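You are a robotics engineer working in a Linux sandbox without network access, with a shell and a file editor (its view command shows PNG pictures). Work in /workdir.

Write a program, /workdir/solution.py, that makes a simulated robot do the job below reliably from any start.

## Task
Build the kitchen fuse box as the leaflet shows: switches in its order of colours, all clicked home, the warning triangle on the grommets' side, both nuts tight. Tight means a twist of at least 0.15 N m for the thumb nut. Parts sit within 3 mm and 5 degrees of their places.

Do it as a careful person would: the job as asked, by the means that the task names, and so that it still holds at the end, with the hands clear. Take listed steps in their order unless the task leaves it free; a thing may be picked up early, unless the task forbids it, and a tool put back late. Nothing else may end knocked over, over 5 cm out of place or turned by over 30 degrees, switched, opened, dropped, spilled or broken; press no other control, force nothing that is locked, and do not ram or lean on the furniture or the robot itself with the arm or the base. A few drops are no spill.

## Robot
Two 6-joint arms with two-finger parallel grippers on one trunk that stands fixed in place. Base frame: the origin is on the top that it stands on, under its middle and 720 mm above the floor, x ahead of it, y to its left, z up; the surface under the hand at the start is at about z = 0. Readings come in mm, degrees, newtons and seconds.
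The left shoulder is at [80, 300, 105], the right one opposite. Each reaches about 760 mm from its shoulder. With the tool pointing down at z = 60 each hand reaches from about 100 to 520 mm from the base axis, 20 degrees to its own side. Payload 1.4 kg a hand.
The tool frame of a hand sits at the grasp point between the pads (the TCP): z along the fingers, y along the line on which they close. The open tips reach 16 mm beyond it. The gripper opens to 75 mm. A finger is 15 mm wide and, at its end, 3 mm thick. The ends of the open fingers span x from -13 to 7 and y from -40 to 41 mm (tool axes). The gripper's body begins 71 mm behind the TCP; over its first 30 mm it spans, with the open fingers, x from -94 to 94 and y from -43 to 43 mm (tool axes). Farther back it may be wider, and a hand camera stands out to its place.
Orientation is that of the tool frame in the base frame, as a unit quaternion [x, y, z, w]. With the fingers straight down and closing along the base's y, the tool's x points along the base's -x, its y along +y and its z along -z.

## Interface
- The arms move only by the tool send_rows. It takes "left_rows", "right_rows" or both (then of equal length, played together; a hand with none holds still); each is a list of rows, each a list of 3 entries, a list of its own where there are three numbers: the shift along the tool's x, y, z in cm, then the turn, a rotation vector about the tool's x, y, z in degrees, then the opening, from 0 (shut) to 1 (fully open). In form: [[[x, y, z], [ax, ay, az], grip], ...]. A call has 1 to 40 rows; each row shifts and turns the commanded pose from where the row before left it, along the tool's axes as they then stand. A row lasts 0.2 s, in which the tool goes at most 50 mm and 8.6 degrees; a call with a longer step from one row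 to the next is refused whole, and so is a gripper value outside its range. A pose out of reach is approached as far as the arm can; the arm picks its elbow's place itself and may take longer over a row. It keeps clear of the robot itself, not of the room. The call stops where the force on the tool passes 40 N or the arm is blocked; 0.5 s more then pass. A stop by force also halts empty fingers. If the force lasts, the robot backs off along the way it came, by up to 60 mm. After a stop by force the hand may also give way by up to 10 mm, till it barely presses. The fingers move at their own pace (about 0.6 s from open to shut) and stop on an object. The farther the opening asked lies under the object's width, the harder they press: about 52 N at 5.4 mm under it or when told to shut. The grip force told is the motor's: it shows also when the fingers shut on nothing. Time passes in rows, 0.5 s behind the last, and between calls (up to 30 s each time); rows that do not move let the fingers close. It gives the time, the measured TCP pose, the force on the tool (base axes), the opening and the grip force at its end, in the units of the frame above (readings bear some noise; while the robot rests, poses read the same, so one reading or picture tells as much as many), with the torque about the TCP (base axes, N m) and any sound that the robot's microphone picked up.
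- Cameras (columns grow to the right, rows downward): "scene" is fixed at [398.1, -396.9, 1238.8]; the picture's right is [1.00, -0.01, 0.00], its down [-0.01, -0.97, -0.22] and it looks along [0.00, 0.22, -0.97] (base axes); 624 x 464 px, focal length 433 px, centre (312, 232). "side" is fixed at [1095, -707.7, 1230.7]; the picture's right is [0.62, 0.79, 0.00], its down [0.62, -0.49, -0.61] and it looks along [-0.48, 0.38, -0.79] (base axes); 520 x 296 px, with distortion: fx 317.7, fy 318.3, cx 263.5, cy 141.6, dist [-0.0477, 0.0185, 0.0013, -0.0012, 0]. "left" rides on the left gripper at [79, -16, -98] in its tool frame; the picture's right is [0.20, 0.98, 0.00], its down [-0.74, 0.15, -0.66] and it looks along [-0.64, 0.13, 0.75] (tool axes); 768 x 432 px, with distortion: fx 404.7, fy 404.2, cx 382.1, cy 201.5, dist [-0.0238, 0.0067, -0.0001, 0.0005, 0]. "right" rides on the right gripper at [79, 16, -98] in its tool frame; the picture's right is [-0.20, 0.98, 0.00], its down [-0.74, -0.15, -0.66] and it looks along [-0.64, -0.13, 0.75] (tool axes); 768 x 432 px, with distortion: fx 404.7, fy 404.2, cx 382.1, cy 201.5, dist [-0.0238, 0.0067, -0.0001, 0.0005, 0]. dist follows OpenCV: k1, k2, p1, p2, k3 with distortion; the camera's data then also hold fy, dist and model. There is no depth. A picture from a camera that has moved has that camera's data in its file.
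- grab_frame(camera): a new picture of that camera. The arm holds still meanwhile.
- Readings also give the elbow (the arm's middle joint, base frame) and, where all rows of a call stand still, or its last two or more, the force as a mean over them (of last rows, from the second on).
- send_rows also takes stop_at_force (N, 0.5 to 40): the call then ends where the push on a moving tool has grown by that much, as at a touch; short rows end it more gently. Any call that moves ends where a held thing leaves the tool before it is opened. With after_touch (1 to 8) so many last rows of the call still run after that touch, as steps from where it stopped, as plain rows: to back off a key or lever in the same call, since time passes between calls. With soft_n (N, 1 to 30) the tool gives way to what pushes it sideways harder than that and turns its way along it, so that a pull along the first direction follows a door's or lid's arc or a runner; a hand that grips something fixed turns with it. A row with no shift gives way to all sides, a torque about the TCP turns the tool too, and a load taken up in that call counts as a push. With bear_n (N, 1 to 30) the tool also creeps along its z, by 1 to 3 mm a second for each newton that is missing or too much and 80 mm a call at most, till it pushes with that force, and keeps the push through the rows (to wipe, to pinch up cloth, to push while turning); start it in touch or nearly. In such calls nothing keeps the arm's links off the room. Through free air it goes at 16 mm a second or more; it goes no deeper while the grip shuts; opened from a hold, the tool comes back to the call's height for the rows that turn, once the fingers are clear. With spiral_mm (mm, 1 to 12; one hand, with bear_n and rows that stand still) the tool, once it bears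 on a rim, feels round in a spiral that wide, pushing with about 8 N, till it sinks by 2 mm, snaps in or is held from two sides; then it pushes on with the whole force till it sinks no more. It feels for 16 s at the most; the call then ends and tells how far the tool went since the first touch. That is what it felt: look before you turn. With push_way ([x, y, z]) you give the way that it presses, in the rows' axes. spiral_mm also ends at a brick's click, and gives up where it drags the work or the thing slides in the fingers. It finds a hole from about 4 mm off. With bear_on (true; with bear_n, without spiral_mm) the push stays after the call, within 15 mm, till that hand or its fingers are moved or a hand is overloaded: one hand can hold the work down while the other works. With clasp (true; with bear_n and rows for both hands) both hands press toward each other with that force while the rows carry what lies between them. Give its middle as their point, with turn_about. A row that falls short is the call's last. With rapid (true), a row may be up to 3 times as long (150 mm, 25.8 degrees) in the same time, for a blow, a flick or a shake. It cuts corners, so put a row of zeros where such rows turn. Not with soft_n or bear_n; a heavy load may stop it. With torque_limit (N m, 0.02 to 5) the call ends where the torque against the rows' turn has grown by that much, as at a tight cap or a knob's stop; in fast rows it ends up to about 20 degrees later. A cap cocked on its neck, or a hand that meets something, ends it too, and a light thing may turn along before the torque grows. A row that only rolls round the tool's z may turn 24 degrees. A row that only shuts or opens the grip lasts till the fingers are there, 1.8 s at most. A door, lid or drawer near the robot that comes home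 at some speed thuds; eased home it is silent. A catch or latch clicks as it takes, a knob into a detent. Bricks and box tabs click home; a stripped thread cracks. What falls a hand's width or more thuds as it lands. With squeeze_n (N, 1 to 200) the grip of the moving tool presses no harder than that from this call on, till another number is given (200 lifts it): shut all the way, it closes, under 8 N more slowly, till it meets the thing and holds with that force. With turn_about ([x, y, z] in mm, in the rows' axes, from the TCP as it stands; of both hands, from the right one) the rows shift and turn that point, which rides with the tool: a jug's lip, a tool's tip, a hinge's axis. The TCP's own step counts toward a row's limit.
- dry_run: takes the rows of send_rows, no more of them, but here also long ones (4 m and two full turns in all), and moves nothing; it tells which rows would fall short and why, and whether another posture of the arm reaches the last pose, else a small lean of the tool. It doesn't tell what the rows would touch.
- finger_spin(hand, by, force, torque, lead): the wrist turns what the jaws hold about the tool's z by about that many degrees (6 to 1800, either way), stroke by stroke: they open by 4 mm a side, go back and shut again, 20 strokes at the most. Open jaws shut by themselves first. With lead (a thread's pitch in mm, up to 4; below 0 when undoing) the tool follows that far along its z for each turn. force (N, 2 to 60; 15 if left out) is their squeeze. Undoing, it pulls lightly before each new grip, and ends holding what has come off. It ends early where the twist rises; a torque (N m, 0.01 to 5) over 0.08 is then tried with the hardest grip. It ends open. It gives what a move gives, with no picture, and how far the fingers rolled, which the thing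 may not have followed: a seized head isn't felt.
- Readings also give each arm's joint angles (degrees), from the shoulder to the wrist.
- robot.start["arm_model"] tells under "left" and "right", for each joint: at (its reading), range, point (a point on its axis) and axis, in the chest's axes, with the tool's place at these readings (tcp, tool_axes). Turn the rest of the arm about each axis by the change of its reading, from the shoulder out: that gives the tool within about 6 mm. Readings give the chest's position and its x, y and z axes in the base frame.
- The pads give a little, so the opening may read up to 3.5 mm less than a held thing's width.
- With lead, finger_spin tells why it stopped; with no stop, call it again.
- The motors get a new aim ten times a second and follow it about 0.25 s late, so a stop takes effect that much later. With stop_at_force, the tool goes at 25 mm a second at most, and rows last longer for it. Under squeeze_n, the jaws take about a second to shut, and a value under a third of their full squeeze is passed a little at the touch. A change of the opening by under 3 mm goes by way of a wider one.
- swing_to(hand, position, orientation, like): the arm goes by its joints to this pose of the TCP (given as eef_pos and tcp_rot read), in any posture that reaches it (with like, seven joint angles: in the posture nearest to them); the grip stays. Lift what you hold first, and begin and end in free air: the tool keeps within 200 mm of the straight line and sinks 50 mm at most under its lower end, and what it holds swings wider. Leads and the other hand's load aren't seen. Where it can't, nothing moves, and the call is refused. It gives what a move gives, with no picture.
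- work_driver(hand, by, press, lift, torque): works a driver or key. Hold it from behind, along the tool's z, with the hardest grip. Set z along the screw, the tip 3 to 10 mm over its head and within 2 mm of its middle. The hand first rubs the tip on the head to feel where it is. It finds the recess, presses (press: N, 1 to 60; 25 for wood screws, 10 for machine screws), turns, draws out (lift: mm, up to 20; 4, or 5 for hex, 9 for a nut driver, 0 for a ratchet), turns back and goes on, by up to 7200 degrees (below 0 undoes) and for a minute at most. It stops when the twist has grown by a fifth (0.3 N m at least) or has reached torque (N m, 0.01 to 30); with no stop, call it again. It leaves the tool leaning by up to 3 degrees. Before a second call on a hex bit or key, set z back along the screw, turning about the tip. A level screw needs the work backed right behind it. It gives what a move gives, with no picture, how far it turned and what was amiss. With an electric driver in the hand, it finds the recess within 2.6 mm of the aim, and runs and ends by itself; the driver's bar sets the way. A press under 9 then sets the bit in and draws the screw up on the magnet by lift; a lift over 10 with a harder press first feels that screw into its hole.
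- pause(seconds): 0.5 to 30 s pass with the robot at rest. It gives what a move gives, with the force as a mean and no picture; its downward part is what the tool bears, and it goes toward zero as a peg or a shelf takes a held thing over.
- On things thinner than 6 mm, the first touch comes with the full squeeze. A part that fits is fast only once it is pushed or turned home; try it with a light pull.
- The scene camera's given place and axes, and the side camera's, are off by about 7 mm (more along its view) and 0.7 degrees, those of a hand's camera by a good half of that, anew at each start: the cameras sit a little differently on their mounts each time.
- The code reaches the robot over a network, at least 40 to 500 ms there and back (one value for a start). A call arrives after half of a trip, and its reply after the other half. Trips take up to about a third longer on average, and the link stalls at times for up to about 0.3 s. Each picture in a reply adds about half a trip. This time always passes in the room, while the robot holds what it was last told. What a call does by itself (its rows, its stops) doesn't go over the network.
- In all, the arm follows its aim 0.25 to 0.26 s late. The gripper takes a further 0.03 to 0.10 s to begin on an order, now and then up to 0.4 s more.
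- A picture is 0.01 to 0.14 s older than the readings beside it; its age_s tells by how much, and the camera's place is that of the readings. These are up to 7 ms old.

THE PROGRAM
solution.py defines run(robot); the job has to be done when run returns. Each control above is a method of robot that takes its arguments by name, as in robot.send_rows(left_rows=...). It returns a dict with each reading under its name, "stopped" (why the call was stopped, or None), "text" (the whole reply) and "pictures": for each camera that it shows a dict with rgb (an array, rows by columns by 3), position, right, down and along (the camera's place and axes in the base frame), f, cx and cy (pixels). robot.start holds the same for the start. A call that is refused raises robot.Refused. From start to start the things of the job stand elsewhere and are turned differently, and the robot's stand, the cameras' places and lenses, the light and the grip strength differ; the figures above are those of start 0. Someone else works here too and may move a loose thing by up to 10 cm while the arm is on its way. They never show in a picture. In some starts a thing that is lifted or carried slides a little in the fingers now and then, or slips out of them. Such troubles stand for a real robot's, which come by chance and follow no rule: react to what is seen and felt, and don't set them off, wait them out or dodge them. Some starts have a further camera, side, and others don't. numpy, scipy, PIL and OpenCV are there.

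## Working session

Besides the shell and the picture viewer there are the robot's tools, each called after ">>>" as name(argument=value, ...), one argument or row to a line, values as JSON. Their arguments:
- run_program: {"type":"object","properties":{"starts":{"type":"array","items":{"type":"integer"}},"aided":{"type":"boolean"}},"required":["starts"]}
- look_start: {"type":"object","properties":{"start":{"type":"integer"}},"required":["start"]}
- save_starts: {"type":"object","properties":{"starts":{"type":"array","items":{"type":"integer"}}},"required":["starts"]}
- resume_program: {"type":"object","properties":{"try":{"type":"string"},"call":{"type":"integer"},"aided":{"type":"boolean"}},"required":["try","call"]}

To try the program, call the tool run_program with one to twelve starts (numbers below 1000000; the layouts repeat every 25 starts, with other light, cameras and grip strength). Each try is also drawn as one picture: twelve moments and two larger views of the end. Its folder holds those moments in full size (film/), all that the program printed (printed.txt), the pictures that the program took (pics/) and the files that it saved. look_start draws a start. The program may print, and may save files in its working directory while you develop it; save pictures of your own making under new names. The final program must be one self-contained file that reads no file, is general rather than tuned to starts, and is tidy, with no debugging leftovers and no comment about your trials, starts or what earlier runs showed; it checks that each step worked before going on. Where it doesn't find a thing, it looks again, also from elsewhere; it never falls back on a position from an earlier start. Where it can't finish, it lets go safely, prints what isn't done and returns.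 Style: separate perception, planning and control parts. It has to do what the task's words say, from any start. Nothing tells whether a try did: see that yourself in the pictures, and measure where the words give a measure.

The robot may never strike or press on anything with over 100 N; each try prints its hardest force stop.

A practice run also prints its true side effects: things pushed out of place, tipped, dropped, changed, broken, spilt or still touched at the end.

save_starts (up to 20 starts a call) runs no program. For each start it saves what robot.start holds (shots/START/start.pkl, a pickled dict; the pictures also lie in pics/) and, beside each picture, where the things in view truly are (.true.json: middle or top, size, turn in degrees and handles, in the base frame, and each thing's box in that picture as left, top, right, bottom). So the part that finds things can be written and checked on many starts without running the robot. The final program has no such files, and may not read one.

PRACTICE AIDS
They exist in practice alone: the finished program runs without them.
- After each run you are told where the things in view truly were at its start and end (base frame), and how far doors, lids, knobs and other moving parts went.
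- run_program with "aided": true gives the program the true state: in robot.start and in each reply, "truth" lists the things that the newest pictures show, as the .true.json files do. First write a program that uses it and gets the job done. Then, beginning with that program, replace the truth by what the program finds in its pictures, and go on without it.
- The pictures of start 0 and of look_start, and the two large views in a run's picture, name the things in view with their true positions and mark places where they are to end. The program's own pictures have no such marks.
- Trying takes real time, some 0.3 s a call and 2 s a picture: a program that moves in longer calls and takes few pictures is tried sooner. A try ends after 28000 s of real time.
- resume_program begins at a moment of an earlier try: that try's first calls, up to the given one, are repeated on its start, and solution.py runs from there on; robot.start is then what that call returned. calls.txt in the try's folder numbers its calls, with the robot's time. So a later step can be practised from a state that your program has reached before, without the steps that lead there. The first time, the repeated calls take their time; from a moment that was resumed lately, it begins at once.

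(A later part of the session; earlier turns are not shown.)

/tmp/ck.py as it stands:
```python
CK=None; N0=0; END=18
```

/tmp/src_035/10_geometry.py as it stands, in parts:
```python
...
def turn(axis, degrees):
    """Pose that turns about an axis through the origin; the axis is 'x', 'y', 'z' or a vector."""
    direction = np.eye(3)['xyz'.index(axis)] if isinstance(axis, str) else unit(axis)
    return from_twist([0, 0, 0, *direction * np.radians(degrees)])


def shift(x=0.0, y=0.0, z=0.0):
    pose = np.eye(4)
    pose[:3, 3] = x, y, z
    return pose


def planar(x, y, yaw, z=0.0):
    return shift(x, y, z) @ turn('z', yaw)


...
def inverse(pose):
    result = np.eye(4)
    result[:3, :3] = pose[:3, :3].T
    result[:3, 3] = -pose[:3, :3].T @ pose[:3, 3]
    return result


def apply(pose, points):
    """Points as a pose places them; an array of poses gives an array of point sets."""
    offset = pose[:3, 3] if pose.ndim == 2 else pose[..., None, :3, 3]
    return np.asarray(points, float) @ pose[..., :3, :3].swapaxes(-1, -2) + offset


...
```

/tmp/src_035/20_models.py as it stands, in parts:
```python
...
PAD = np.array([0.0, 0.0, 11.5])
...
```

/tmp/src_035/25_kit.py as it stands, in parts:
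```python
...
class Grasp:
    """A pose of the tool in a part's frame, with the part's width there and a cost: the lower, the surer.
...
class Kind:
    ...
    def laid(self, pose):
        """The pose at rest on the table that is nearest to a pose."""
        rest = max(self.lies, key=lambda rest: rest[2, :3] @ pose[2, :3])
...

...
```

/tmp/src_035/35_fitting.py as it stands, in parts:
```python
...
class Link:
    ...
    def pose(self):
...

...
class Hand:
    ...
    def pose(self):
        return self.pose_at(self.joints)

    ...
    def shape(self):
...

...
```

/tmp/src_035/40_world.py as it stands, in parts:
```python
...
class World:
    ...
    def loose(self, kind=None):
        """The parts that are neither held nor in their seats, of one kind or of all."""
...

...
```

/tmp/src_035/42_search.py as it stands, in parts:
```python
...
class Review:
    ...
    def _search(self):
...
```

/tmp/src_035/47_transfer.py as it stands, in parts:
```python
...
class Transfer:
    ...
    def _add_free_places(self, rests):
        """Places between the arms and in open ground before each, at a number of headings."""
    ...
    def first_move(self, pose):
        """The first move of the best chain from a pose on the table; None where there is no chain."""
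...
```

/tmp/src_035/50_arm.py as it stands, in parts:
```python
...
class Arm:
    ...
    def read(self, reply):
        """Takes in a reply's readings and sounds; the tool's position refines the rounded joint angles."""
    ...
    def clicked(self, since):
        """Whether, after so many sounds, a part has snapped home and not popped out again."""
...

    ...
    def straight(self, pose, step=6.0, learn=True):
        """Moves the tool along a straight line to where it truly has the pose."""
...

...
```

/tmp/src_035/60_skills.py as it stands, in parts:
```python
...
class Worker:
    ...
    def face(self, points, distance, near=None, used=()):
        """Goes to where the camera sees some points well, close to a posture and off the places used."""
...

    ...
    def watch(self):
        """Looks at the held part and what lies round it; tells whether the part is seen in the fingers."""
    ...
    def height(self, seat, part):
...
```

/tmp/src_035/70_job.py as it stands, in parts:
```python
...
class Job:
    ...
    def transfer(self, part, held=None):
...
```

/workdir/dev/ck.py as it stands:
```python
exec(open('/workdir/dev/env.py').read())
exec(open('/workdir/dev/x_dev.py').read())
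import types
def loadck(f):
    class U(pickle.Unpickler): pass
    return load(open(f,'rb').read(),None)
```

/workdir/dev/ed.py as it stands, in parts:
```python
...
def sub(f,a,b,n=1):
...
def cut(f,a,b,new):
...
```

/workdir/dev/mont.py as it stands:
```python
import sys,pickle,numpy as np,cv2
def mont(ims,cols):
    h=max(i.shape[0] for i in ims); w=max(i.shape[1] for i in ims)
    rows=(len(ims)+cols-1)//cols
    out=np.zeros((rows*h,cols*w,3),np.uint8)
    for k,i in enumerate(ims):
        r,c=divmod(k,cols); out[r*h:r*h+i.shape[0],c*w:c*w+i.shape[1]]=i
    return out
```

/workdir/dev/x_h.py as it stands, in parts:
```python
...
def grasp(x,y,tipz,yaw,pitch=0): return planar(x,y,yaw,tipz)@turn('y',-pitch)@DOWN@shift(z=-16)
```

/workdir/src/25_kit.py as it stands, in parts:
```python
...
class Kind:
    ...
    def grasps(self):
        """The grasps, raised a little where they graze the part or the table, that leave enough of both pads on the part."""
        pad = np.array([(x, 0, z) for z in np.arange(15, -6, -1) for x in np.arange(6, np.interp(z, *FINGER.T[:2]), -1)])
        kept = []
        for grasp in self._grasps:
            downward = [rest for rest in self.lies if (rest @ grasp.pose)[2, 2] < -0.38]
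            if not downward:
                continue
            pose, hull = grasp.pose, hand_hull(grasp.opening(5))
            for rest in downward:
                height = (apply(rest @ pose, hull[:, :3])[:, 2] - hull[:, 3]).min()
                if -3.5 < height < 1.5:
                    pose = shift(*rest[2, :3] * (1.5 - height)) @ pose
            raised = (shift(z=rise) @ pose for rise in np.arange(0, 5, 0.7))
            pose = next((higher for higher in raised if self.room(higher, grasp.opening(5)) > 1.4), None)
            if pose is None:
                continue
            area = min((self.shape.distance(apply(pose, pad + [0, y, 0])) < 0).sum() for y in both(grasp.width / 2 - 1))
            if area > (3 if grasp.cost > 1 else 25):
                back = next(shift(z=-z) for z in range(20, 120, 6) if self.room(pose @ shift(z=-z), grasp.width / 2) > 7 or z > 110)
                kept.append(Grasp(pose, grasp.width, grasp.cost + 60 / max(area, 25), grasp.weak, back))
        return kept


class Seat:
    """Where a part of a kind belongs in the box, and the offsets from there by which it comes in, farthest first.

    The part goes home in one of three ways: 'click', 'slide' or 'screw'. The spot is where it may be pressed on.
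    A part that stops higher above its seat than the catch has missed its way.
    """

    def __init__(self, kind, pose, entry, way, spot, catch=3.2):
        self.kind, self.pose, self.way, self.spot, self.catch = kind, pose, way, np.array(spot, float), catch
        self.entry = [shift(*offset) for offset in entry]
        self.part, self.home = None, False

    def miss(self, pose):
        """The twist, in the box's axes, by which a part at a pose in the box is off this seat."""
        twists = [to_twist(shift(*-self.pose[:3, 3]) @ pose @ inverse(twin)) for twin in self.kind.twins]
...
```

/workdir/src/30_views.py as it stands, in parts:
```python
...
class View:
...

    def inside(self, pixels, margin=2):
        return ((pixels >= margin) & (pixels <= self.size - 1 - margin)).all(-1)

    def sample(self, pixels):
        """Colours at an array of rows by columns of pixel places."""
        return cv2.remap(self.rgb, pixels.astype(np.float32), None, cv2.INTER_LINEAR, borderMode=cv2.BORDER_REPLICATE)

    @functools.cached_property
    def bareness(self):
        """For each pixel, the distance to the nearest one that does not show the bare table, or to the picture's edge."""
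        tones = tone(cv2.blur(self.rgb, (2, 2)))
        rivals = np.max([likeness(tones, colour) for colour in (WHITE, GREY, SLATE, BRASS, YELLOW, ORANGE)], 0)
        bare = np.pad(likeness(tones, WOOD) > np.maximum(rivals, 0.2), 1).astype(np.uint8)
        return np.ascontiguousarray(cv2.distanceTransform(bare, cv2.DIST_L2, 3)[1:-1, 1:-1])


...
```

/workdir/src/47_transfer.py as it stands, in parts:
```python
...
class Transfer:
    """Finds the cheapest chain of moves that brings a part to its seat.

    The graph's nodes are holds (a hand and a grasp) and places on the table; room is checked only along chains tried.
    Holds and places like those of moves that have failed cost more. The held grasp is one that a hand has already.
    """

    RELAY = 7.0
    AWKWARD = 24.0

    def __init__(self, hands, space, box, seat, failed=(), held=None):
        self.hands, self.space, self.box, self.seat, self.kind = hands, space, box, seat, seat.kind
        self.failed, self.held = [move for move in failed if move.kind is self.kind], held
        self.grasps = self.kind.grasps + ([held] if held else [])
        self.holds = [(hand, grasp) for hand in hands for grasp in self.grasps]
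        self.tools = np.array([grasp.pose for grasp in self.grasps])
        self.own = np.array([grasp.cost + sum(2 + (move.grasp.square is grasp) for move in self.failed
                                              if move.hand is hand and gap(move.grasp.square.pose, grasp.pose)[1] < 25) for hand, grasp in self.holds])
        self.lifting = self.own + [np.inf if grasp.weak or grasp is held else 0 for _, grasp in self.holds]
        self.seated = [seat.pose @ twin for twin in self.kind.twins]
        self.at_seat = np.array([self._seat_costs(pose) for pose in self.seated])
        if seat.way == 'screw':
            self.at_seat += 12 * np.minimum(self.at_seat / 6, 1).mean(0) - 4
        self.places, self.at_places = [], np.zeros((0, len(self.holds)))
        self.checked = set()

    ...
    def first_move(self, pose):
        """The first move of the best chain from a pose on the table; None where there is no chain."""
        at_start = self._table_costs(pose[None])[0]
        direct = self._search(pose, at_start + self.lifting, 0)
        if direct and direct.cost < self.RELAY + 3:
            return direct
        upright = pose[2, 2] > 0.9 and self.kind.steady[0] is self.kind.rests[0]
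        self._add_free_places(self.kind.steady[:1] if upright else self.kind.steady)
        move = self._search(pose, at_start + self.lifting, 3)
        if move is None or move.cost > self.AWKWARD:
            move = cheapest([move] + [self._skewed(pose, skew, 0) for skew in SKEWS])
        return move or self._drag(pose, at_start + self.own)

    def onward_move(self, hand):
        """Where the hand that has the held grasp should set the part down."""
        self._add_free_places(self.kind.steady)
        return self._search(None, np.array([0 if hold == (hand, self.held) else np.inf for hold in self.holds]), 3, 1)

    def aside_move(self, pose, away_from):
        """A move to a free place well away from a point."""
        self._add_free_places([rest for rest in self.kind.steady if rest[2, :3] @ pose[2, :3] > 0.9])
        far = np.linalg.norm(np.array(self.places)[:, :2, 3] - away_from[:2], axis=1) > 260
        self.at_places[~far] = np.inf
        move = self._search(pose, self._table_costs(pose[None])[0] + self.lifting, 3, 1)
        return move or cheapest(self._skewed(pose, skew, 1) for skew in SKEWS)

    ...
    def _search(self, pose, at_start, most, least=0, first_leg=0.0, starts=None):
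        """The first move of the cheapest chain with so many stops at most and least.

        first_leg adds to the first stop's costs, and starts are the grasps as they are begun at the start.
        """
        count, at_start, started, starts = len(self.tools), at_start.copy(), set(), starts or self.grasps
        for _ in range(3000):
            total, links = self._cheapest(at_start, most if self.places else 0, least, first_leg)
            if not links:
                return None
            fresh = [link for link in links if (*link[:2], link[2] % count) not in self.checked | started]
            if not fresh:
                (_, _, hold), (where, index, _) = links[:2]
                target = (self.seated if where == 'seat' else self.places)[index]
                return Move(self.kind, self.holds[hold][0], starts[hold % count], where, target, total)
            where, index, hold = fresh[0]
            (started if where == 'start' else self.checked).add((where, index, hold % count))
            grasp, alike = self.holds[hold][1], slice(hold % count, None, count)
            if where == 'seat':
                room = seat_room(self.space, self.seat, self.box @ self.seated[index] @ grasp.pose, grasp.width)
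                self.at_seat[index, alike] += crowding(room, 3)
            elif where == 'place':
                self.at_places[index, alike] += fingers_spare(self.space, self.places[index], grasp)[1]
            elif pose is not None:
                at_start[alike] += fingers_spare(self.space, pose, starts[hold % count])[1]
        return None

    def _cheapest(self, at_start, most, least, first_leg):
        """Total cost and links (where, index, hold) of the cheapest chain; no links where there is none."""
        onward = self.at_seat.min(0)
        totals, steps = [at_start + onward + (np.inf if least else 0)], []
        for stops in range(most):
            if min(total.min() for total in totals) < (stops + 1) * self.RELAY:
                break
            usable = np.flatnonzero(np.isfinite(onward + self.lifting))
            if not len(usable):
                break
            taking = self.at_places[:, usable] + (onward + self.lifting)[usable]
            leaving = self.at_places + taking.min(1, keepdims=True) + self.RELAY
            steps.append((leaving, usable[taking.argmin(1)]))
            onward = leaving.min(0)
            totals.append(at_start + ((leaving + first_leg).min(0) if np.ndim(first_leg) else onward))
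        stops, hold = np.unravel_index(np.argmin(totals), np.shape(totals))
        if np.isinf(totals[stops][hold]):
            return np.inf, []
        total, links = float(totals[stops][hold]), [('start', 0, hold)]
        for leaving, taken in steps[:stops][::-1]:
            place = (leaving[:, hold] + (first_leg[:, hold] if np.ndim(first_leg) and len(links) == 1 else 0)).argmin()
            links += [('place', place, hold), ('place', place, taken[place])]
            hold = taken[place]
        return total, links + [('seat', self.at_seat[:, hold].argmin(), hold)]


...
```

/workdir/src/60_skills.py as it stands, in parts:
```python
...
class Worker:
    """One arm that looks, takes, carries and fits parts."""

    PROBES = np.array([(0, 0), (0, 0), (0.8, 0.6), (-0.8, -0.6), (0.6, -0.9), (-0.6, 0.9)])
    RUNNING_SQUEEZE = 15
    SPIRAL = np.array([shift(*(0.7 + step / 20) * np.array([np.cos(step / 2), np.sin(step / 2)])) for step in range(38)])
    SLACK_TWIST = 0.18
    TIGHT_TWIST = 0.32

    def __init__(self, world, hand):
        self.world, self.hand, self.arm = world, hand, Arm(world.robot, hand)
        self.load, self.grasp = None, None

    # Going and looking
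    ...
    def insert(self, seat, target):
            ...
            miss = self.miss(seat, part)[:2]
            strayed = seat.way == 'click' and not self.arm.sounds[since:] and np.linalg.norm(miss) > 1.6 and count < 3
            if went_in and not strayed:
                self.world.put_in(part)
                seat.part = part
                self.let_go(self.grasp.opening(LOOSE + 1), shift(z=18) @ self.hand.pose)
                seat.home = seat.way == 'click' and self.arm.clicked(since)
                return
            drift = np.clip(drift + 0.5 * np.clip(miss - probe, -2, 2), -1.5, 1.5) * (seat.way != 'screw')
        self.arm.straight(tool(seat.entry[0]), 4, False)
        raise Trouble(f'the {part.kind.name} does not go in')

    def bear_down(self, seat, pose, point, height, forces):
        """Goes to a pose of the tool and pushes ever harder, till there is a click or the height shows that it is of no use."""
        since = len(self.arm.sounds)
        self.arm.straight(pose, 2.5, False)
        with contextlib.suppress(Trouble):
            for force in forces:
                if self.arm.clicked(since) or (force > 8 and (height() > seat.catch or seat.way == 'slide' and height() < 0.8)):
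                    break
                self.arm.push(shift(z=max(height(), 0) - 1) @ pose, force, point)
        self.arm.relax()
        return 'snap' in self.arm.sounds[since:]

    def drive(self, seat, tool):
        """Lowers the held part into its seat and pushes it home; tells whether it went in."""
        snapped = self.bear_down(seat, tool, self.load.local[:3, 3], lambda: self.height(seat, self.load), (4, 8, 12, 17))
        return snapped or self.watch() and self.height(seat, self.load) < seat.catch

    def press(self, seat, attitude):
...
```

```bash
cd /workdir; cat src/40_world.py; cat dev/ed.py
```

```text
# ======================================================================================================
# Perception: what is where
# ======================================================================================================


def on_table(pose, across, yaw, up=0.2, tilt=0.2):
    """Covariance for a thing that rests on the table at about a pose."""
    return covariance(spreads(across, up, tilt, yaw), inverse(pose) @ shift(*pose[:3, 3]))


def anyhow(shape, distance, angle):
    """Covariance for a thing that may be off its pose in all ways."""
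    return covariance(spreads(distance, distance, angle, angle), shift(*shape.middle))


class Piece(Link):
    """A thing whose pose is estimated.

    A part of the kit has a kind and a score for how well it has fitted; it is proven once it has been confirmed
    along another ray than the first. A loose part lies flat on the table, or else it is leaning on other things.
    """

    leaning = False

    def __init__(self, belief, shape, pose, spread, kind=None):
        super().__init__(belief, pose, spread)
        self.shape, self.kind, self.score, self.first_ray, self.proven = shape, kind, 0.0, None, False

    def slack(self, distance, angle):
        """Covariance for having been shifted and turned by about so much."""
        return anyhow(self.shape, distance, angle) if self.leaning else on_table(self.pose, distance, angle)

    def question(self):
        """Makes the part prove anew that it is there."""
        self.proven, self.first_ray = False, np.zeros(3)

    @property
    def middle(self):
        return apply(self.pose, self.shape.middle)

    @property
    def sure(self):
        return self.parent is not None or self.proven and self.score > 1


class World:
    """The estimates of the hands, the box, the parts and what else stands on the table.

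    Fences stand for ground that has not been surveyed: they are kept clear of, but hide nothing.
    Spills are the places where parts have gone missing since the first survey; round them, parts may lie anyhow.
    """

    NOISE = np.diag(spreads(0.1, 0.1, 0.05, 0.05) ** 2)
    SLIP = np.r_[1, 0.15, 1, np.radians([0.5, 2.5, 0.5])]
    SCATTER = 190

    def __init__(self, robot, kinds):
        self.robot, self.kinds, self.belief = robot, kinds, Belief()
        self.hands = [Hand(self.belief, robot.start, side) for side in ('left', 'right')]
        self.cameras, self.gains = {hand.side: hand.camera for hand in self.hands}, {}
        self.box, self.parts, self.scenery, self.fences, self.spills, self.surveyed = None, [], [], [], [], False
        plate = Shape([block(both(36), both(100), (0, 20), BLACK), cylinder((0, 0), 26, (20, 120), BLACK)])
        self.fixtures = [rod(np.zeros(3), np.array([0.0, 0, top]), radius) for top, radius in ((900, 21), (85, 40), (40, 53))]
        self.fixtures += [Thing(plate, shift(*hand.model.base)) for hand in self.hands]

    @property
    def landmarks(self):
        """The box, and what sits in it and is nearly as large."""
        return [self.box] + [part for part in self.parts if part.parent is self.box and part.shape.radius > 0.8 * self.box.shape.radius]

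    def things(self, *left_out):
        pieces = [piece for piece in [self.box] + self.parts if piece is not None and piece not in left_out]
        return [Thing(piece.shape, piece.pose) for piece in pieces] + self.scenery + self.fixtures

    def screens(self, *left_out):
        """All that may hide a thing from a hand's camera."""
        return [Thing(hand.shape, hand.pose) for hand in self.hands] + self.things(*left_out)

    def space(self, *left_out):
        return Space(self.things(*left_out) + self.fences)

    def view(self, name):
        """A new view from a camera; one that stands fixed is at first taken to be about where its picture says."""
        view = View(self.robot.grab_frame(camera=name)['pictures'][name], self.gains.get(name))
        if name not in self.cameras:
            self.cameras[name] = Link(self.belief, view.pose, spreads(7, 10, 0.7, 0.7))
        view.camera = self.cameras[name]
        view.arms = [part for hand in self.hands for part in hand.body]
        view.pose, self.gains[name] = view.camera.pose, view.gains
        return view

    def look(self, hand):
        """A new view from a hand's camera; the fingers in it tell how the camera sits."""
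        view = self.view(hand.side)
        terms = carried([(hand.camera, np.eye(6))], inverse(hand.camera.local), -1)
        prior = self.belief.spread(terms) + 4 * self.NOISE
        held = [Thing(part.shape, part.pose) for part in self.parts if part.parent is hand]
        fit = align(view, Thing(hand.shape, hand.pose), held, prior)
        if fit.good:
            self.belief.update(terms, prior, fit)
        view.pose = hand.camera.pose
        return view

    def _prior(self, view, piece):
        """The terms and the covariance of the twist by which a piece may show off its place; its distance shows only by its size."""
        terms = piece.terms() + carried(view.camera.terms(), inverse(view.pose) @ piece.pose, -1)
        depth = np.r_[(apply(inverse(piece.pose), view.pose[:3, 3]) - piece.shape.middle) * 0.22 / piece.shape.radius, 0, 0, 0]
        return terms, self.belief.spread(terms) + self.NOISE + np.outer(depth, depth)

    def refine(self, view, piece, guess=None):
        """Fits a piece to a view, beginning at a guessed pose if there is one, and takes the fit in if it is good."""
        terms, prior = self._prior(view, piece)
        twist = np.zeros(6) if guess is None else to_twist(inverse(piece.pose) @ guess)
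        fit = align(view, Thing(piece.shape, piece.pose), self.screens(piece), prior, twist)
        if fit.good:
            self.belief.update(terms, prior, fit)
            view.pose = view.camera.pose
        return fit

    def track(self, view, part, slack):
        """Refines a part that may have moved by a covariance; it is taken to have done so if that fits clearly better."""
        prior = self._prior(view, part)[1]
        near = align(view, Thing(part.shape, part.pose), self.screens(part), prior)
        if near.score < part.kind.par + 0.2:
            far = align(view, Thing(part.shape, part.pose), self.screens(part), prior + slack)
            if not near.good or far.score > near.score + 0.12:
                self.belief.loosen(part, slack)
        return self.refine(view, part)

    def add(self, kind, pose, doubt, score, ray, leaning=False):
        part = Piece(self.belief, kind.shape, pose, np.zeros(6), kind)
        part.score, part.first_ray, part.leaning = score, ray, leaning
        self.belief.loosen(part, part.slack(doubt, doubt))
        self.parts.append(part)
        return part

    def forget(self, part):
        self.spills += [part.middle] * self.surveyed
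        self.parts.remove(part)
        self.belief.remove(part)

    def spilled(self, points):
        """Whether points lie round a spill."""
        return np.any([np.linalg.norm((points - spill)[..., :2], axis=-1) < self.SCATTER for spill in self.spills], 0)

    def unsettle(self, point):
        """The parts round a point may have been knocked about."""
        for part in self.loose():
            if part.kind.grasps and np.linalg.norm((part.middle - point)[:2]) < self.SCATTER:
                part.question()
                part.score = min(part.score, 1.0)

    def lift_fences(self):
        """Takes away the fences round each part that has turned out to lie in one."""
        parts = [part for part in self.loose() if part.sure and any(overlap(part, fence) > 4 for fence in self.fences)]
        self.fences = [fence for fence in self.fences if all(overlap(part, fence) < -12 for part in parts)]

    def loose(self, kind=None):
        """The parts that are neither held nor in their seats, of one kind or of all."""
        return [part for part in self.parts if part.parent is None and kind in (None, part.kind)]

    def missing(self, kinds):
        return [kind for kind in kinds if sum(part.kind is kind for part in self.parts) < kind.count]

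    def unsure(self, kinds):
        return [kind for kind in kinds if sum(part.kind is kind and part.sure for part in self.parts) < kind.count]

    def attach(self, part, hand, grasp):
        """The fingers have shut on a part, which centres it and turns it square between them."""
        miss = to_twist(inverse(part.pose @ grasp.pose) @ hand.pose) * [1, 0, 1, 0, 1, 0]
        part.parent, part.local = hand, inverse(grasp.pose @ from_twist(miss))
        self.belief.reset(part, covariance(self.SLIP + [0, 0.2, 0, 0.005, 0, 0.005], inverse(part.local) @ shift(*PAD)))

    def track_held(self, view, part):
        """Refines a held part, which may have slid in the fingers."""
        slip = covariance(self.SLIP, inverse(part.local) @ shift(*PAD))
        self.belief.loosen(part, slip)
        return self.track(view, part, 16 * slip)

    def put_down(self, part):
        """A held part now rests on the table, in the way that is nearest to its pose."""
        part.local, part.parent, part.leaning = part.kind.laid(part.pose), None, False
        self.belief.reset(part, on_table(part.local, 3, 4))

    def take_out(self, part):
        """A part in the box is no longer counted as sitting in its seat."""
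        part.local, part.parent, part.leaning = part.pose, None, True
        self.belief.reset(part, spreads(2, 2, 3, 3))

    def put_in(self, part):
        """A held part now sits in the box."""
        part.parent, part.local = self.box, inverse(self.box.pose) @ part.pose
        self.belief.reset(part, spreads(1.2, 1.2, 1, 1))
def _p(f): return f if f.startswith('/') else '/workdir/'+f if '/' in f else '/workdir/src/'+f+('' if f.endswith('.py') else '.py')
def sub(f,a,b,n=1):
    s=open(_p(f)).read(); assert s.count(a)>=1,(f,a); open(_p(f),'w').write(s.replace(a,b) if n==0 else s.replace(a,b,n))
def cut(f,a,b,new):
    s=open(_p(f)).read(); i=s.index(a); j=s.index(b,i+1) if b else len(s); open(_p(f),'w').write(s[:i]+new+s[j:])
```

```bash
cd /workdir; cat src/50_arm.py; cat runs/036_start108/printed.txt; cat runs/036_start112/printed.txt
```

```text
# ======================================================================================================
# Control: one arm
# ======================================================================================================


class Trouble(Exception):
    """A step did not go as planned."""


# A fit or a plan that has too little to go on fails in its arithmetic; that is a setback like any other.
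SETBACKS = (Trouble, ValueError, IndexError, cv2.error)


class Friction:
    """Learns how far each joint's aim has to lead it, by direction and load."""

    def __init__(self):
        self.factors = np.array([[0, -0.1, -0.1, -0.05, 0, 0], [0.6, 1.05, 1.05, 1.15, 1.15, 0.95],
                                 [0, -0.045, 0, 0, 0, 0], [0, 0.14, 0.1, 0.2, 0, 0]]).T
        self.covariance = np.tile(np.diag([0.08, 0.25, 0.03, 0.04]) ** 2, (6, 1, 1))

    @staticmethod
    def features(directions, weight):
        load = weight - [0, 4.2, 5.2, 0.2, 0, 0]
        return np.stack([np.ones(6), directions, load, directions * load], 1)

    def lead(self, directions, weight):
        return (self.features(directions, weight) * self.factors).sum(1)

    def learn(self, directions, weight, lags):
        self.covariance += np.diag([0.01, 0.015, 0, 0]) ** 2
        for joint, features in enumerate(self.features(directions, weight)):
            if directions[joint]:
                link = self.covariance[joint] @ features
                gain = link / (features @ link + 0.18 ** 2)
                self.factors[joint] += gain * np.clip(lags[joint] - features @ self.factors[joint], -0.6, 0.6)
                self.covariance[joint] -= np.outer(gain, link)


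class Arm:
    """Moves one arm by its joints, making up for their friction, their softness and a burden: a weight at a point of the tool."""

    STIFFNESS = np.array([80.0, 80.0, 80.0, 10.0, 10.0, 10.0])
    JUMP = np.array([0.09, 0.17, 0.17, 0.14, 0.12, 0.15])
    NO_BURDEN = (0.0, PAD)

    def __init__(self, robot, hand):
        self.robot, self.hand, self.side, self.model = robot, hand, hand.side, hand.model
        self.grip, self.burden = 1.0, self.NO_BURDEN
        self.friction = Friction()
        self.reply, self.sounds, self.aim = robot.start, [], None
        self.regain_aim()

    def read(self, reply):
        """Takes in a reply's readings and sounds; the tool's position refines the rounded joint angles."""
        self.reply = reply
        self.sounds += re.findall('snap|pop', reply.get('heard') or '')
        joints = np.array(reply[self.side + '_joint angles'])[self.model.USED]
        tool = self.model.forward(joints)
        jacobian = tool[:3, :3] @ self.model.jacobian(joints)[:3]
        miss = np.array(reply[self.side + '_eef_pos']) - tool[:3, 3]
        self.hand.moved_to(joints + jacobian.T @ np.linalg.solve(jacobian @ jacobian.T + 6 * np.eye(3), miss))
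        self.hand.opening = reply[self.side + '_grip_width']

    def clicked(self, since):
        """Whether, after so many sounds, a part has snapped home and not popped out again."""
        return self.sounds[since:][-1:] == ['snap']

    def rows(self, postures, start):
        """Rows that take the commanded pose through the postures."""
        rows = []
        for pose in self.model.forward(np.clip(postures, *(self.model.limits + [0.7, -0.7]).T)):
            count = int(max(gap(start, pose)[0] / 48, gap(start, pose)[1] / 8.4)) + 1
            for remaining in range(count, 0, -1):
                step = to_twist(inverse(start) @ pose) / remaining
                rows.append([(step[:3] / 10).tolist(), np.degrees(step[3:]).tolist(), float(self.grip)])
                start = start @ from_twist(step)
        return rows

    def send(self, postures):
        rows = self.rows(postures, self.aim)
        for first in range(0, len(rows), 40):
            batch = rows[first:first + 40]
            try:
                reply = self.robot.send_rows(**{self.side + '_rows': batch})
            except self.robot.Refused as refusal:
                raise Trouble(f'a move was refused: {refusal}') from refusal
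            for move, rotation, _ in batch:
                self.aim = self.aim @ from_twist(np.r_[np.array(move) * 10, np.radians(rotation)])
            self.read(reply)
            if reply['stopped'] or 'out of reach' in reply['text']:
                self.regain_aim()
                raise Trouble(reply['stopped'] or 'the arm fell short')

    def regain_aim(self):
        """Gives the arm a known aim where it stands; rows only tell changes, so their small losses add up."""
        aim = self.model.forward(self.hand.joints + self.lead(self.hand.joints))
        try:
            self.read(self.robot.swing_to(hand=self.side, position=aim[:3, 3].tolist(), like=self.reply[self.side + '_joint angles'],
                                          orientation=Rotation.from_matrix(aim[:3, :3]).as_quat().tolist()))
        except self.robot.Refused:
            pass
        self.aim = aim

    def lead(self, joints, directions=0.0):
        return self.friction.lead(np.zeros(6) + directions, self.model.weight(joints)) - self.give(joints, *self.burden)

    def follow(self, postures, learn=True):
        """Goes through the postures and comes to rest at the last, with no pull left on the joints."""
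        path = np.vstack([self.hand.joints, postures])
        directions = np.clip(np.diff(path, axis=0) / 0.03, -1, 1)
        aims = [joints + self.lead(joints, way) for joints, way in zip(path[1:], directions)]
        first = path[0] + self.lead(path[0], 0.8 * directions[0])
        self.send([first] + aims + [aims[-1]] * 3 + [path[-1] + self.lead(path[-1])])
        if learn:
            run = path[-1] - path[max(0, len(path) - 5)]
            sure = (np.abs(run) > 0.5) & (run * directions[-1] >= np.abs(run))
            lags = aims[-1] + self.give(path[-1], *self.burden) - self.hand.joints
            self.friction.learn(np.where(sure, directions[-1], 0), self.model.weight(path[-1]), lags)

    def straight(self, pose, step=6.0, learn=True):
        """Moves the tool along a straight line to where it truly has the pose."""
        distance, angle = gap(self.hand.pose, pose)
        postures = [leaned(self.hand, stage, 15, 1.5) for stage in between(self.hand.pose, pose, int(max(distance, 3 * angle) / step) + 1)]
        if any(posture is None for posture in postures):
            raise Trouble('the pose is out of reach')
        self.follow(postures, learn)

    def settle(self, pose, point, tolerance, tries=10):
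        """Nudges the tool to a pose with as few joints as will do, since each moves in small jumps.

        What counts is the error at a point of the tool's frame; the tolerance is a twist in the room's axes.
        """
        subsets, stuck = np.array(list(itertools.product([False, True], repeat=6))[1:]), np.zeros(6)
        for attempt in range(tries + 1):
            here = self.hand.pose @ shift(*point)
            scale = np.kron(np.eye(2), here[:3, :3]) / tolerance[:, None]
            error = scale @ to_twist(inverse(here) @ pose @ shift(*point))
            if np.abs(error).max() < 1 + 0.05 * attempt or attempt == tries:
                return float(np.abs(error).max())
            jacobian = scale @ adjoint(shift(*np.negative(point))) @ self.model.jacobian(self.hand.joints)
            options = []
            for subset in subsets:
                step = np.zeros(6)
                step[subset] = np.linalg.lstsq(jacobian[:, subset], error, rcond=None)[0]
                step = np.sign(step) * np.maximum(np.abs(step), 1.3 * self.JUMP)
                options.append((((error - jacobian @ step) ** 2).sum() + ((jacobian * self.JUMP * subset) ** 2).sum(), step))
            step = min(options, key=lambda option: option[0])[1]
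            start = self.hand.joints
            aim = start + step + self.lead(start, np.sign(step)) + np.where(stuck * step > 0, stuck, 0)
            kick = np.sign(step) * np.maximum(0.45 - np.abs(step), 0)
            self.send([aim + kick, aim, aim, start + step + self.lead(start)])
            stayed = (self.hand.joints - start) * step < 0.3 * step ** 2
            stuck = np.where(step == 0, stuck, np.clip(stuck + 0.2 * np.sign(step), -0.8, 0.8) * stayed)

    def give(self, joints, force, point):
        """By how much the joints' aims must lie beyond a posture for a point of the tool to push down with a force."""
        force = -force * self.hand.pose_at(joints)[2, :3]
        torques = np.degrees(self.model.jacobian(joints)).T @ np.r_[force, np.cross(point, force)] / 1000
        return np.degrees(torques / self.STIFFNESS)

    def sweep(self, poses, force, point):
        """Goes through the poses while pushing down; gives the twist against a clockwise turn at the end, in N m."""
        path = np.vstack([self.hand.joints, self.hand.readings_for(poses)])
        directions = np.clip(np.diff(path, axis=0) / 0.1, -1, 1)
        aims = [joints + self.lead(joints, way) + self.give(joints, force, point) for joints, way in zip(path[1:], directions)]
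        self.send(aims + [aims[-1]] * 2)
        return self.reply[self.side + '_moment'][2]

    def push(self, pose, force, point):
        """Pushes down with a point of the tool, which stands about at the pose; a tremor frees the joints' friction."""
        joints = self.hand.readings_for(pose)
        aim = joints + self.give(joints, force, point)
        self.send([aim + self.lead(joints, way) for way in (0.7, -0.7, 0.7, -0.7, 0)])

    def relax(self):
        self.send([self.hand.joints + self.lead(self.hand.joints)] * 2)

    def set_grip(self, opening, squeeze=200):
        self.grip = float(np.clip(opening / FULL_OPENING, 0, 1))
        self.read(self.robot.send_rows(**{self.side + '_rows': [[[0, 0, 0], [0, 0, 0], self.grip]]}, squeeze_n=squeeze))
Trying again, as there is no free path.
Trying again, as the busbar comb sits badly.
Trying again, as there is no way to take the busbar comb.
Trying again, as there is no way to take the busbar comb.
Trying again, as there is no way to take the busbar comb.
Trying again, as there is no room for the fingers at the busbar comb.
Trying again, as there is no way to take the busbar comb.
Trying again, as the busbar comb is not seen where it was.
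Trying again, as there is no room for the fingers at the busbar comb.
Trying again, as there is no way to take the busbar comb.
Trying again, as there is no way to take the busbar comb.
Trying again, as there is no way to take the busbar comb.
Trying again, as there is no way to take the busbar comb.
Stopped, as the busbar comb could not be fitted.
Not done: busbar comb, surge cartridge, fuse box cover, thumb nut, thumb nut, clear window.
Trying again, as stopped in row 10 (left hand): the held thing left the tool; the commanded pose is now the measured one.
Trying again, as there is no way to take the blue neutral bar.
Trying again, as there is no way to take the blue neutral bar.
Trying again, as there is no way to take the blue neutral bar.
Trying again, as there is no way to take the blue neutral bar.
Trying again, as there is no way to take the blue neutral bar.
Trying again, as there is no way to take the blue neutral bar.
Trying again, as there is no way to take the blue neutral bar.
Trying again, as there is no way to take the blue neutral bar.
Trying again, as there is no way to take the blue neutral bar.
Trying again, as there is no way to take the blue neutral bar.
Trying again, as there is no way to take the blue neutral bar.
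Trying again, as there is no way to take the blue neutral bar.
Trying again, as there is no way to take the blue neutral bar.
Stopped, as the blue neutral bar could not be fitted.
Not done: blue neutral bar, green earth bar, cable grommet, cable grommet, red main switch, surge protector base, black leakage switch, purple breaker, blue breaker, yellow breaker, orange breaker, green breaker, busbar comb, surge cartridge, fuse box cover, thumb nut, thumb nut, clear window.
```

```bash
cd /workdir; export OMP_NUM_THREADS=1 OPENBLAS_NUM_THREADS=1; cp -r src /tmp/src_036; cat > /tmp/e1.py <<'E'
exec(open('/workdir/dev/ed.py').read())
sub('25_kit','''    @functools.cached_property
    def leanings(self):''','''    def steady_for(self, up):
        """The steady rests, each turned by the twin that brings a direction in the part's frame nearest to straight up."""
        return [max((rest @ twin for twin in self.twins[:2]), key=lambda lie: lie[2, :3] @ up) for rest in self.steady]

    @functools.cached_property
    def leanings(self):''')
sub('25_kit','''                kept.append(Grasp(pose, grasp.width, grasp.cost + 60 / max(area, 25), grasp.weak, back))
        return kept
''','''                kept.append(Grasp(pose, grasp.width, grasp.cost + 60 / max(area, 25), grasp.weak, back))
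        return kept

    @functools.cached_property
    def tippings(self):
        """For each grasp, the indices of the grasps that the hand may stand in for it as it sets the part down.

        The hand is too bulky to give a low part a whole quarter turn on the table; such a part may be left
        tipped by one step of pitch, and then drops onto its face.
        """
        pads = np.array([grasp.pose @ shift(*PAD) for grasp in self.grasps])
        indices = np.tile(np.arange(len(pads)), (3, 1))
        if len(self.steady) > 1 and self.shape.high[2] < 30:
            for row, angle in ((1, 11), (2, -11)):
                misses = np.linalg.norm(((pads @ turn('y', angle))[:, None] - pads) * [60, 60, 60, 1], axis=(2, 3))
                indices[row] = np.where(misses.min(1) < 6, misses.argmin(1), indices[row])
        return indices.T
''')
sub('47_transfer','''    AWKWARD = 24.0
''','''    AWKWARD = 24.0
    TIPPING = np.array([0, 8.0, 8.0])
''')
sub('47_transfer','''        self.places, self.at_places = [], np.zeros((0, len(self.holds)))
''','''        tippings = np.vstack([self.kind.tippings] + [[len(self.kind.grasps)] * 3] * bool(held))
        self.tippings = np.vstack([tippings + index * len(self.grasps) for index in range(len(hands))])
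        self.places, self.at_places = [], np.zeros((0, len(self.holds)))
''')
sub('47_transfer','''        self._add_free_places(self.kind.steady[:1] if upright else self.kind.steady)
        move = self._search(pose, at_start + self.lifting, 3)
''','''        self._add_free_places(self.kind.steady[:1] if upright else self.kind.steady_for(pose[2, :3]))
        move = self._search(pose, at_start + self.lifting, 3 if upright else 4)
''')
sub('47_transfer','''        self._add_free_places(self.kind.steady)
        return''','''        self._add_free_places(self.kind.steady_for(-self.held.pose[:3, 2]))
        return''')
sub('47_transfer','''[rest for rest in self.kind.steady if rest[2, :3] @ pose[2, :3] > 0.9]''','''[rest for rest in self.kind.steady_for(pose[2, :3]) if rest[2, :3] @ pose[2, :3] > 0.9]''')
sub('47_transfer','''                (_, _, hold), (where, index, _) = links[:2]
                target = (self.seated if where == 'seat' else self.places)[index]
''','''                (_, _, hold), (where, index, leaving) = links[:2]
                target = (self.seated if where == 'seat' else self.places)[index]
                if leaving != hold:
                    target = target @ self.tools[leaving % count] @ inverse(self.tools[hold % count])
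                    target = shift(z=-apply(target, self.kind.shape.corners)[:, 2].min()) @ target
''')
cut('47_transfer','''            onward = leaving.min(0)
''','''        return total, links + [''','''            onward = (leaving.min(0)[self.tippings] + self.TIPPING).min(1)
            totals.append(at_start + ((leaving + first_leg).min(0) if np.ndim(first_leg) else onward))
        stops, hold = np.unravel_index(np.argmin(totals), np.shape(totals))
        if np.isinf(totals[stops][hold]):
            return np.inf, []
        total, links = float(totals[stops][hold]), [('start', 0, hold)]
        for leaving, taken in steps[:stops][::-1]:
            dragged = np.ndim(first_leg) and len(links) == 1
            costs = (leaving + first_leg)[:, [hold]] if dragged else leaving[:, self.tippings[hold]] + self.TIPPING
            place, tipping = np.unravel_index(costs.argmin(), costs.shape)
            links += [('place', place, self.tippings[hold, tipping]), ('place', place, taken[place])]
            hold = taken[place]
''')
E
python /tmp/e1.py; cat dev/env.py; cat > /tmp/b112.py <<'E'
exec(open('/workdir/dev/ck.py').read())
def show(m):
    if not m: return None
    g=m.grasp; return f"{m.hand.side} {m.way} cost {m.cost:.1f} play {g.play:.0f} slant {g.slant:.0f} width {g.width} to {m.target[:3,3].round()} up {m.target[2,:3].round(2)}"
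job=loadck(glob.glob('/workdir/runs/032_start37/ck_0_*')[0]); w=job.world; print(len(w.fences))
for si in (0,2,13):
  p=w.loose(job.seats[si].kind)[0]; k=p.kind; keep=p.local
  print('=====',k.name,(k.tippings[:,1:]!=k.tippings[:,:1]).mean())
  for i,rest in enumerate(k.lies[2:]):
    p.local=planar(287,446,-163)@rest; print('lie',rest[2,:3].round())
    for _ in range(7):
        t0=time.time(); m=job.transfer(p).first_move(p.pose); print('   ',show(m),round(time.time()-t0,1))
        if not m or m.way=='seat': break
        p.local=k.laid(m.target)
  p.local=keep
E
python /tmp/b112.py
```

```text
import sys,pickle,json,time,glob,os
sys.path.insert(0,'/workdir/dev')
for _f in sorted(glob.glob('/workdir/src/[0-9]*.py')): exec(compile(open(_f).read(),_f,'exec'))
from mont import mont
np.set_printoptions(precision=2,suppress=True,linewidth=200)
_s=open('/workdir/dev/core.py').read(); exec(_s[_s.index('def toview'):])
def start(s): return pickle.load(open(f'/workdir/shots/{s}/start.pkl','rb'))
def truth(s): return json.load(open(f'/workdir/shots/{s}/pics/000_scene.true.json'))['things']
40
===== blue neutral bar 0.9411764705882353
lie [0. 1. 0.]
    left place cost 30.1 play 0 slant 90 width 22.2 to [ 234. -150.    7.] up [0. 1. 0.] 3.4
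    right place cost 18.6 play 0 slant 55 width 60 to [ 240. -161.    1.] up [0.   0.17 0.98] 1.0
    left seat cost 0.6 play 0 slant 0 width 14 to [-25.  64.  16.] up [0. 0. 1.] 0.0
lie [ 0. -1.  0.]
    left place cost 30.1 play 0 slant 90 width 22.2 to [ 234. -150.    7.] up [ 0. -1.  0.] 3.4
    right place cost 18.6 play 0 slant 55 width 60 to [ 240. -161.    1.] up [-0.   -0.17  0.98] 1.1
    left seat cost 0.6 play 0 slant 0 width 14 to [-25.  64.  16.] up [0. 0. 1.] 0.0
lie [ 0.  0. -1.]
    left place cost 46.1 play 0 slant 158 width 14 to [ 240. -160.   22.] up [ 0.  0. -1.] 4.6
    right place cost 36.2 play 0 slant 147 width 60 to [ 285. -329.   10.] up [-0.    0.98 -0.21] 3.1
    right place cost 18.6 play 0 slant 55 width 60 to [ 240. -161.    1.] up [0.   0.17 0.98] 1.0
    left seat cost 0.6 play 0 slant 0 width 14 to [-25.  64.  16.] up [0. 0. 1.] 0.0
lie [ 0. -0. -1.]
    left place cost 46.1 play 0 slant 158 width 14 to [ 240. -160.   22.] up [ 0.  0. -1.] 3.9
    right place cost 43.4 play 0 slant 180 width 14 to [ 340. -320.   22.] up [ 0.  0. -1.] 2.6
    right place cost 36.2 play 0 slant 147 width 60 to [ 285. -329.   10.] up [-0.    0.98 -0.21] 2.4
    right place cost 18.6 play 0 slant 55 width 60 to [ 240. -161.    1.] up [0.   0.17 0.98] 0.9
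    left seat cost 0.6 play 0 slant 0 width 14 to [-25.  64.  16.] up [0. 0. 1.] 0.0
===== cable grommet 0.9767441860465116
lie [0. 1. 0.]
    left place cost 29.7 play 0 slant 90 width 20.3 to [ 235. -151.    6.] up [0. 1. 0.] 3.0
    right place cost 18.5 play 0 slant 55 width 31.8 to [ 290. -161.    1.] up [0.   0.17 0.98] 0.7
    left seat cost 0.4 play 0 slant 11 width 12.9 to [-55. -84.  16.] up [0. 0. 1.] 0.0
lie [ 0. -1.  0.]
    left place cost 29.7 play 0 slant 90 width 20.3 to [ 235. -151.    6.] up [ 0. -1.  0.] 2.7
    right place cost 18.5 play 0 slant 55 width 31.8 to [ 290. -161.    1.] up [-0.   -0.17  0.98] 0.7
    left seat cost 0.4 play 0 slant 11 width 12.9 to [-55. -84.  16.] up [0. 0. 1.] 0.0
lie [-1.  0.  0.]
    left place cost 25.1 play 0 slant 90 width 20.3 to [190. -70.  16.] up [-1.  0.  0.] 2.6
    right place cost 16.9 play 0 slant 45 width 12.9 to [ 339. -242.    3.] up [-0.21  0.    0.98] 0.7
    right seat cost 0.4 play 0 slant 0 width 12.9 to [-55. -84.  16.] up [0. 0. 1.] 0.0
lie [1. 0. 0.]
    left place cost 25.1 play 0 slant 90 width 20.3 to [190. -70.  16.] up [1. 0. 0.] 2.6
    right place cost 16.9 play 0 slant 45 width 12.9 to [ 289. -318.    3.] up [0.21 0.   0.98] 0.7
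    right seat cost 0.4 play 0 slant 0 width 12.9 to [-55. -84.  16.] up [0. 0. 1.] 0.0
===== surge cartridge 0.9782608695652174
lie [-1.  0.  0.]
    left place cost 15.1 play 0 slant 90 width 24 to [ 290. -148.    8.] up [-1.  0.  0.] 1.4
    right seat cost 1.7 play 0 slant 55 width 38 to [-45.   0.  67.] up [0. 0. 1.] 0.0
lie [1. 0. 0.]
    left place cost 15.1 play 0 slant 90 width 24 to [ 290. -148.    8.] up [1. 0. 0.] 1.4
    right seat cost 1.7 play 0 slant 55 width 38 to [-45.   0.  67.] up [0. 0. 1.] 0.0
lie [0. 1. 0.]
    left place cost 10.2 play 0 slant 102 width 17 to [ 234. -150.   19.] up [0. 1. 0.] 1.2
    right seat cost 2.1 play 0 slant 55 width 17 to [-45.   0.  67.] up [0. 0. 1.] 0.0
lie [ 0. -1.  0.]
    left place cost 10.2 play 0 slant 102 width 17 to [ 234. -150.   19.] up [ 0. -1.  0.] 1.3
    right seat cost 2.1 play 0 slant 55 width 17 to [-45.   0.  67.] up [0. 0. 1.] 0.0
lie [ 0.  0. -1.]
    left place cost 28.1 play 0 slant 169 width 17 to [ 240. -160.   24.] up [ 0.  0. -1.] 4.6
    right place cost 19.1 play 0 slant 147 width 17 to [ 230. -486.   24.] up [-0.    0.98 -0.21] 1.3
    right seat cost 2.2 play 0 slant 55 width 17 to [-45.   0.  67.] up [0. 0. 1.] 0.0
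lie [ 0. -0. -1.]
    left place cost 27.4 play 0 slant 158 width 38 to [ 240. -160.   24.] up [ 0.  0. -1.] 5.8
    right place cost 18.7 play 0 slant 147 width 38 to [ 284. -330.   13.] up [ 0.98  0.   -0.21] 1.7
    right seat cost 1.7 play 0 slant 55 width 38 to [-45.   0.  67.] up [0. 0. 1.] 0.0
```

```bash
cd /workdir; export OMP_NUM_THREADS=1 OPENBLAS_NUM_THREADS=1; cat > /tmp/e2.py <<'E'
exec(open('/workdir/dev/ed.py').read())
sub('60_skills','''    RUNNING_SQUEEZE = 15
''','''    TOO_DEEP = -5
    RUNNING_SQUEEZE = 15
''')
sub('60_skills','''            drift = np.clip(drift + 0.5 * np.clip(miss - probe, -2, 2), -1.5, 1.5) * (seat.way != 'screw')
''','''            drift = np.clip(drift + 0.5 * np.clip(miss - probe, -2, 2), -1.5, 1.5) * (seat.way != 'screw')
            if self.height(seat, part) < self.TOO_DEEP:
                self.arm.straight(shift(z=seat.entry[-1][2, 3] - self.height(seat, part)) @ self.hand.pose, 4, False)
''')
sub('60_skills','''                if self.arm.clicked(since) or (force > 8 and (height() > seat.catch or seat.way == 'slide' and height() < 0.8)):
                    break
''','''                lowest = -np.inf if seat.way == 'click' else 0.8 if force > 8 else self.TOO_DEEP
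                if self.arm.clicked(since) or height() < lowest or force > 8 and height() > seat.catch:
                    break
''')
sub('60_skills','''        return snapped or self.watch() and self.height(seat, self.load) < seat.catch
''','''        if snapped or not self.watch():
            return snapped
        miss = self.miss(seat, self.load)
        return self.TOO_DEEP < miss[2] < seat.catch and np.linalg.norm(miss[:2]) < 7
''')
E
python /tmp/e2.py; ls runs | sed 's/_.*//' | uniq -c | tail -12; for f in runs/0{2[5-9],3[0-6]}_*/printed.txt; do n=$(grep -c "left the tool" $f); [ $n -gt 0 ] && echo "$f $n $(tail -1 $f | cut -c1-60)"; done; grep -h -B6 "left the tool" runs/03[0-4]_*/trace.txt | grep -iE "move|take|left the" | cut -c1-150 | head -70
```

```text
      1 024
      1 025
      1 026
      4 027
      4 028
     12 029
     12 030
      1 031
     12 032
      1 033
     12 034
     12 036
runs/025_start0/printed.txt 3 <run_path>.Trouble: stopped in row 16 (right hand): the held
runs/036_start112/printed.txt 1 Not done: blue neutral bar, green earth bar, cable grommet, 
runs/036_start113/printed.txt 2 The fuse box is built.
runs/036_start116/printed.txt 1 The fuse box is built.
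    [395] send_rows {} stopped in row 9 (left hand): the held thing left the tool; the commanded pose is now the measured one None ["left joints allow
Trying again, as stopped in row 9 (left hand): the held thing left the tool; the commanded pose is now the measured one.
    [477] send_rows {} stopped in row 10 (right hand): the held thing left the tool; the commanded pose is now the measured one None ["right joints al
Trying again, as stopped in row 10 (right hand): the held thing left the tool; the commanded pose is now the measured one.
    [249] send_rows {} stopped in row 10 (left hand): the held thing left the tool; the commanded pose is now the measured one None ["left joints allo
Trying again, as stopped in row 10 (left hand): the held thing left the tool; the commanded pose is now the measured one.
    [420] send_rows {} stopped in row 9 (left hand): the held thing left the tool; the commanded pose is now the measured one None ["left joints allow
Trying again, as stopped in row 9 (left hand): the held thing left the tool; the commanded pose is now the measured one.
    [550] send_rows {} stopped in row 9 (left hand): the held thing left the tool; the commanded pose is now the measured one None ["left joints allow
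Trying again, as stopped in row 9 (left hand): the held thing left the tool; the commanded pose is now the measured one.
    [634] send_rows {} stopped in row 9 (right hand): the held thing left the tool; the commanded pose is now the measured one None ["right joints all
Trying again, as stopped in row 9 (right hand): the held thing left the tool; the commanded pose is now the measured one.
    [246] send_rows {} stopped in row 9 (left hand): the held thing left the tool; the commanded pose is now the measured one None ["left joints allow
Trying again, as stopped in row 9 (left hand): the held thing left the tool; the commanded pose is now the measured one.
    [355] send_rows {} stopped in row 9 (right hand): the held thing left the tool; the commanded pose is now the measured one None ["right joints all
Trying again, as stopped in row 9 (right hand): the held thing left the tool; the commanded pose is now the measured one.
    [301] send_rows {} stopped in row 28 (left hand): the held thing left the tool; the commanded pose is now the measured one None ["left joints allo
Trying again, as stopped in row 28 (left hand): the held thing left the tool; the commanded pose is now the measured one.
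    [336] send_rows {} stopped in row 10 (left hand): the held thing left the tool; the commanded pose is now the measured one None ["left joints allo
Trying again, as stopped in row 10 (left hand): the held thing left the tool; the commanded pose is now the measured one.
    [462] send_rows {} stopped in row 9 (left hand): the held thing left the tool; the commanded pose is now the measured one None ["left joints allow
Trying again, as stopped in row 9 (left hand): the held thing left the tool; the commanded pose is now the measured one.
```

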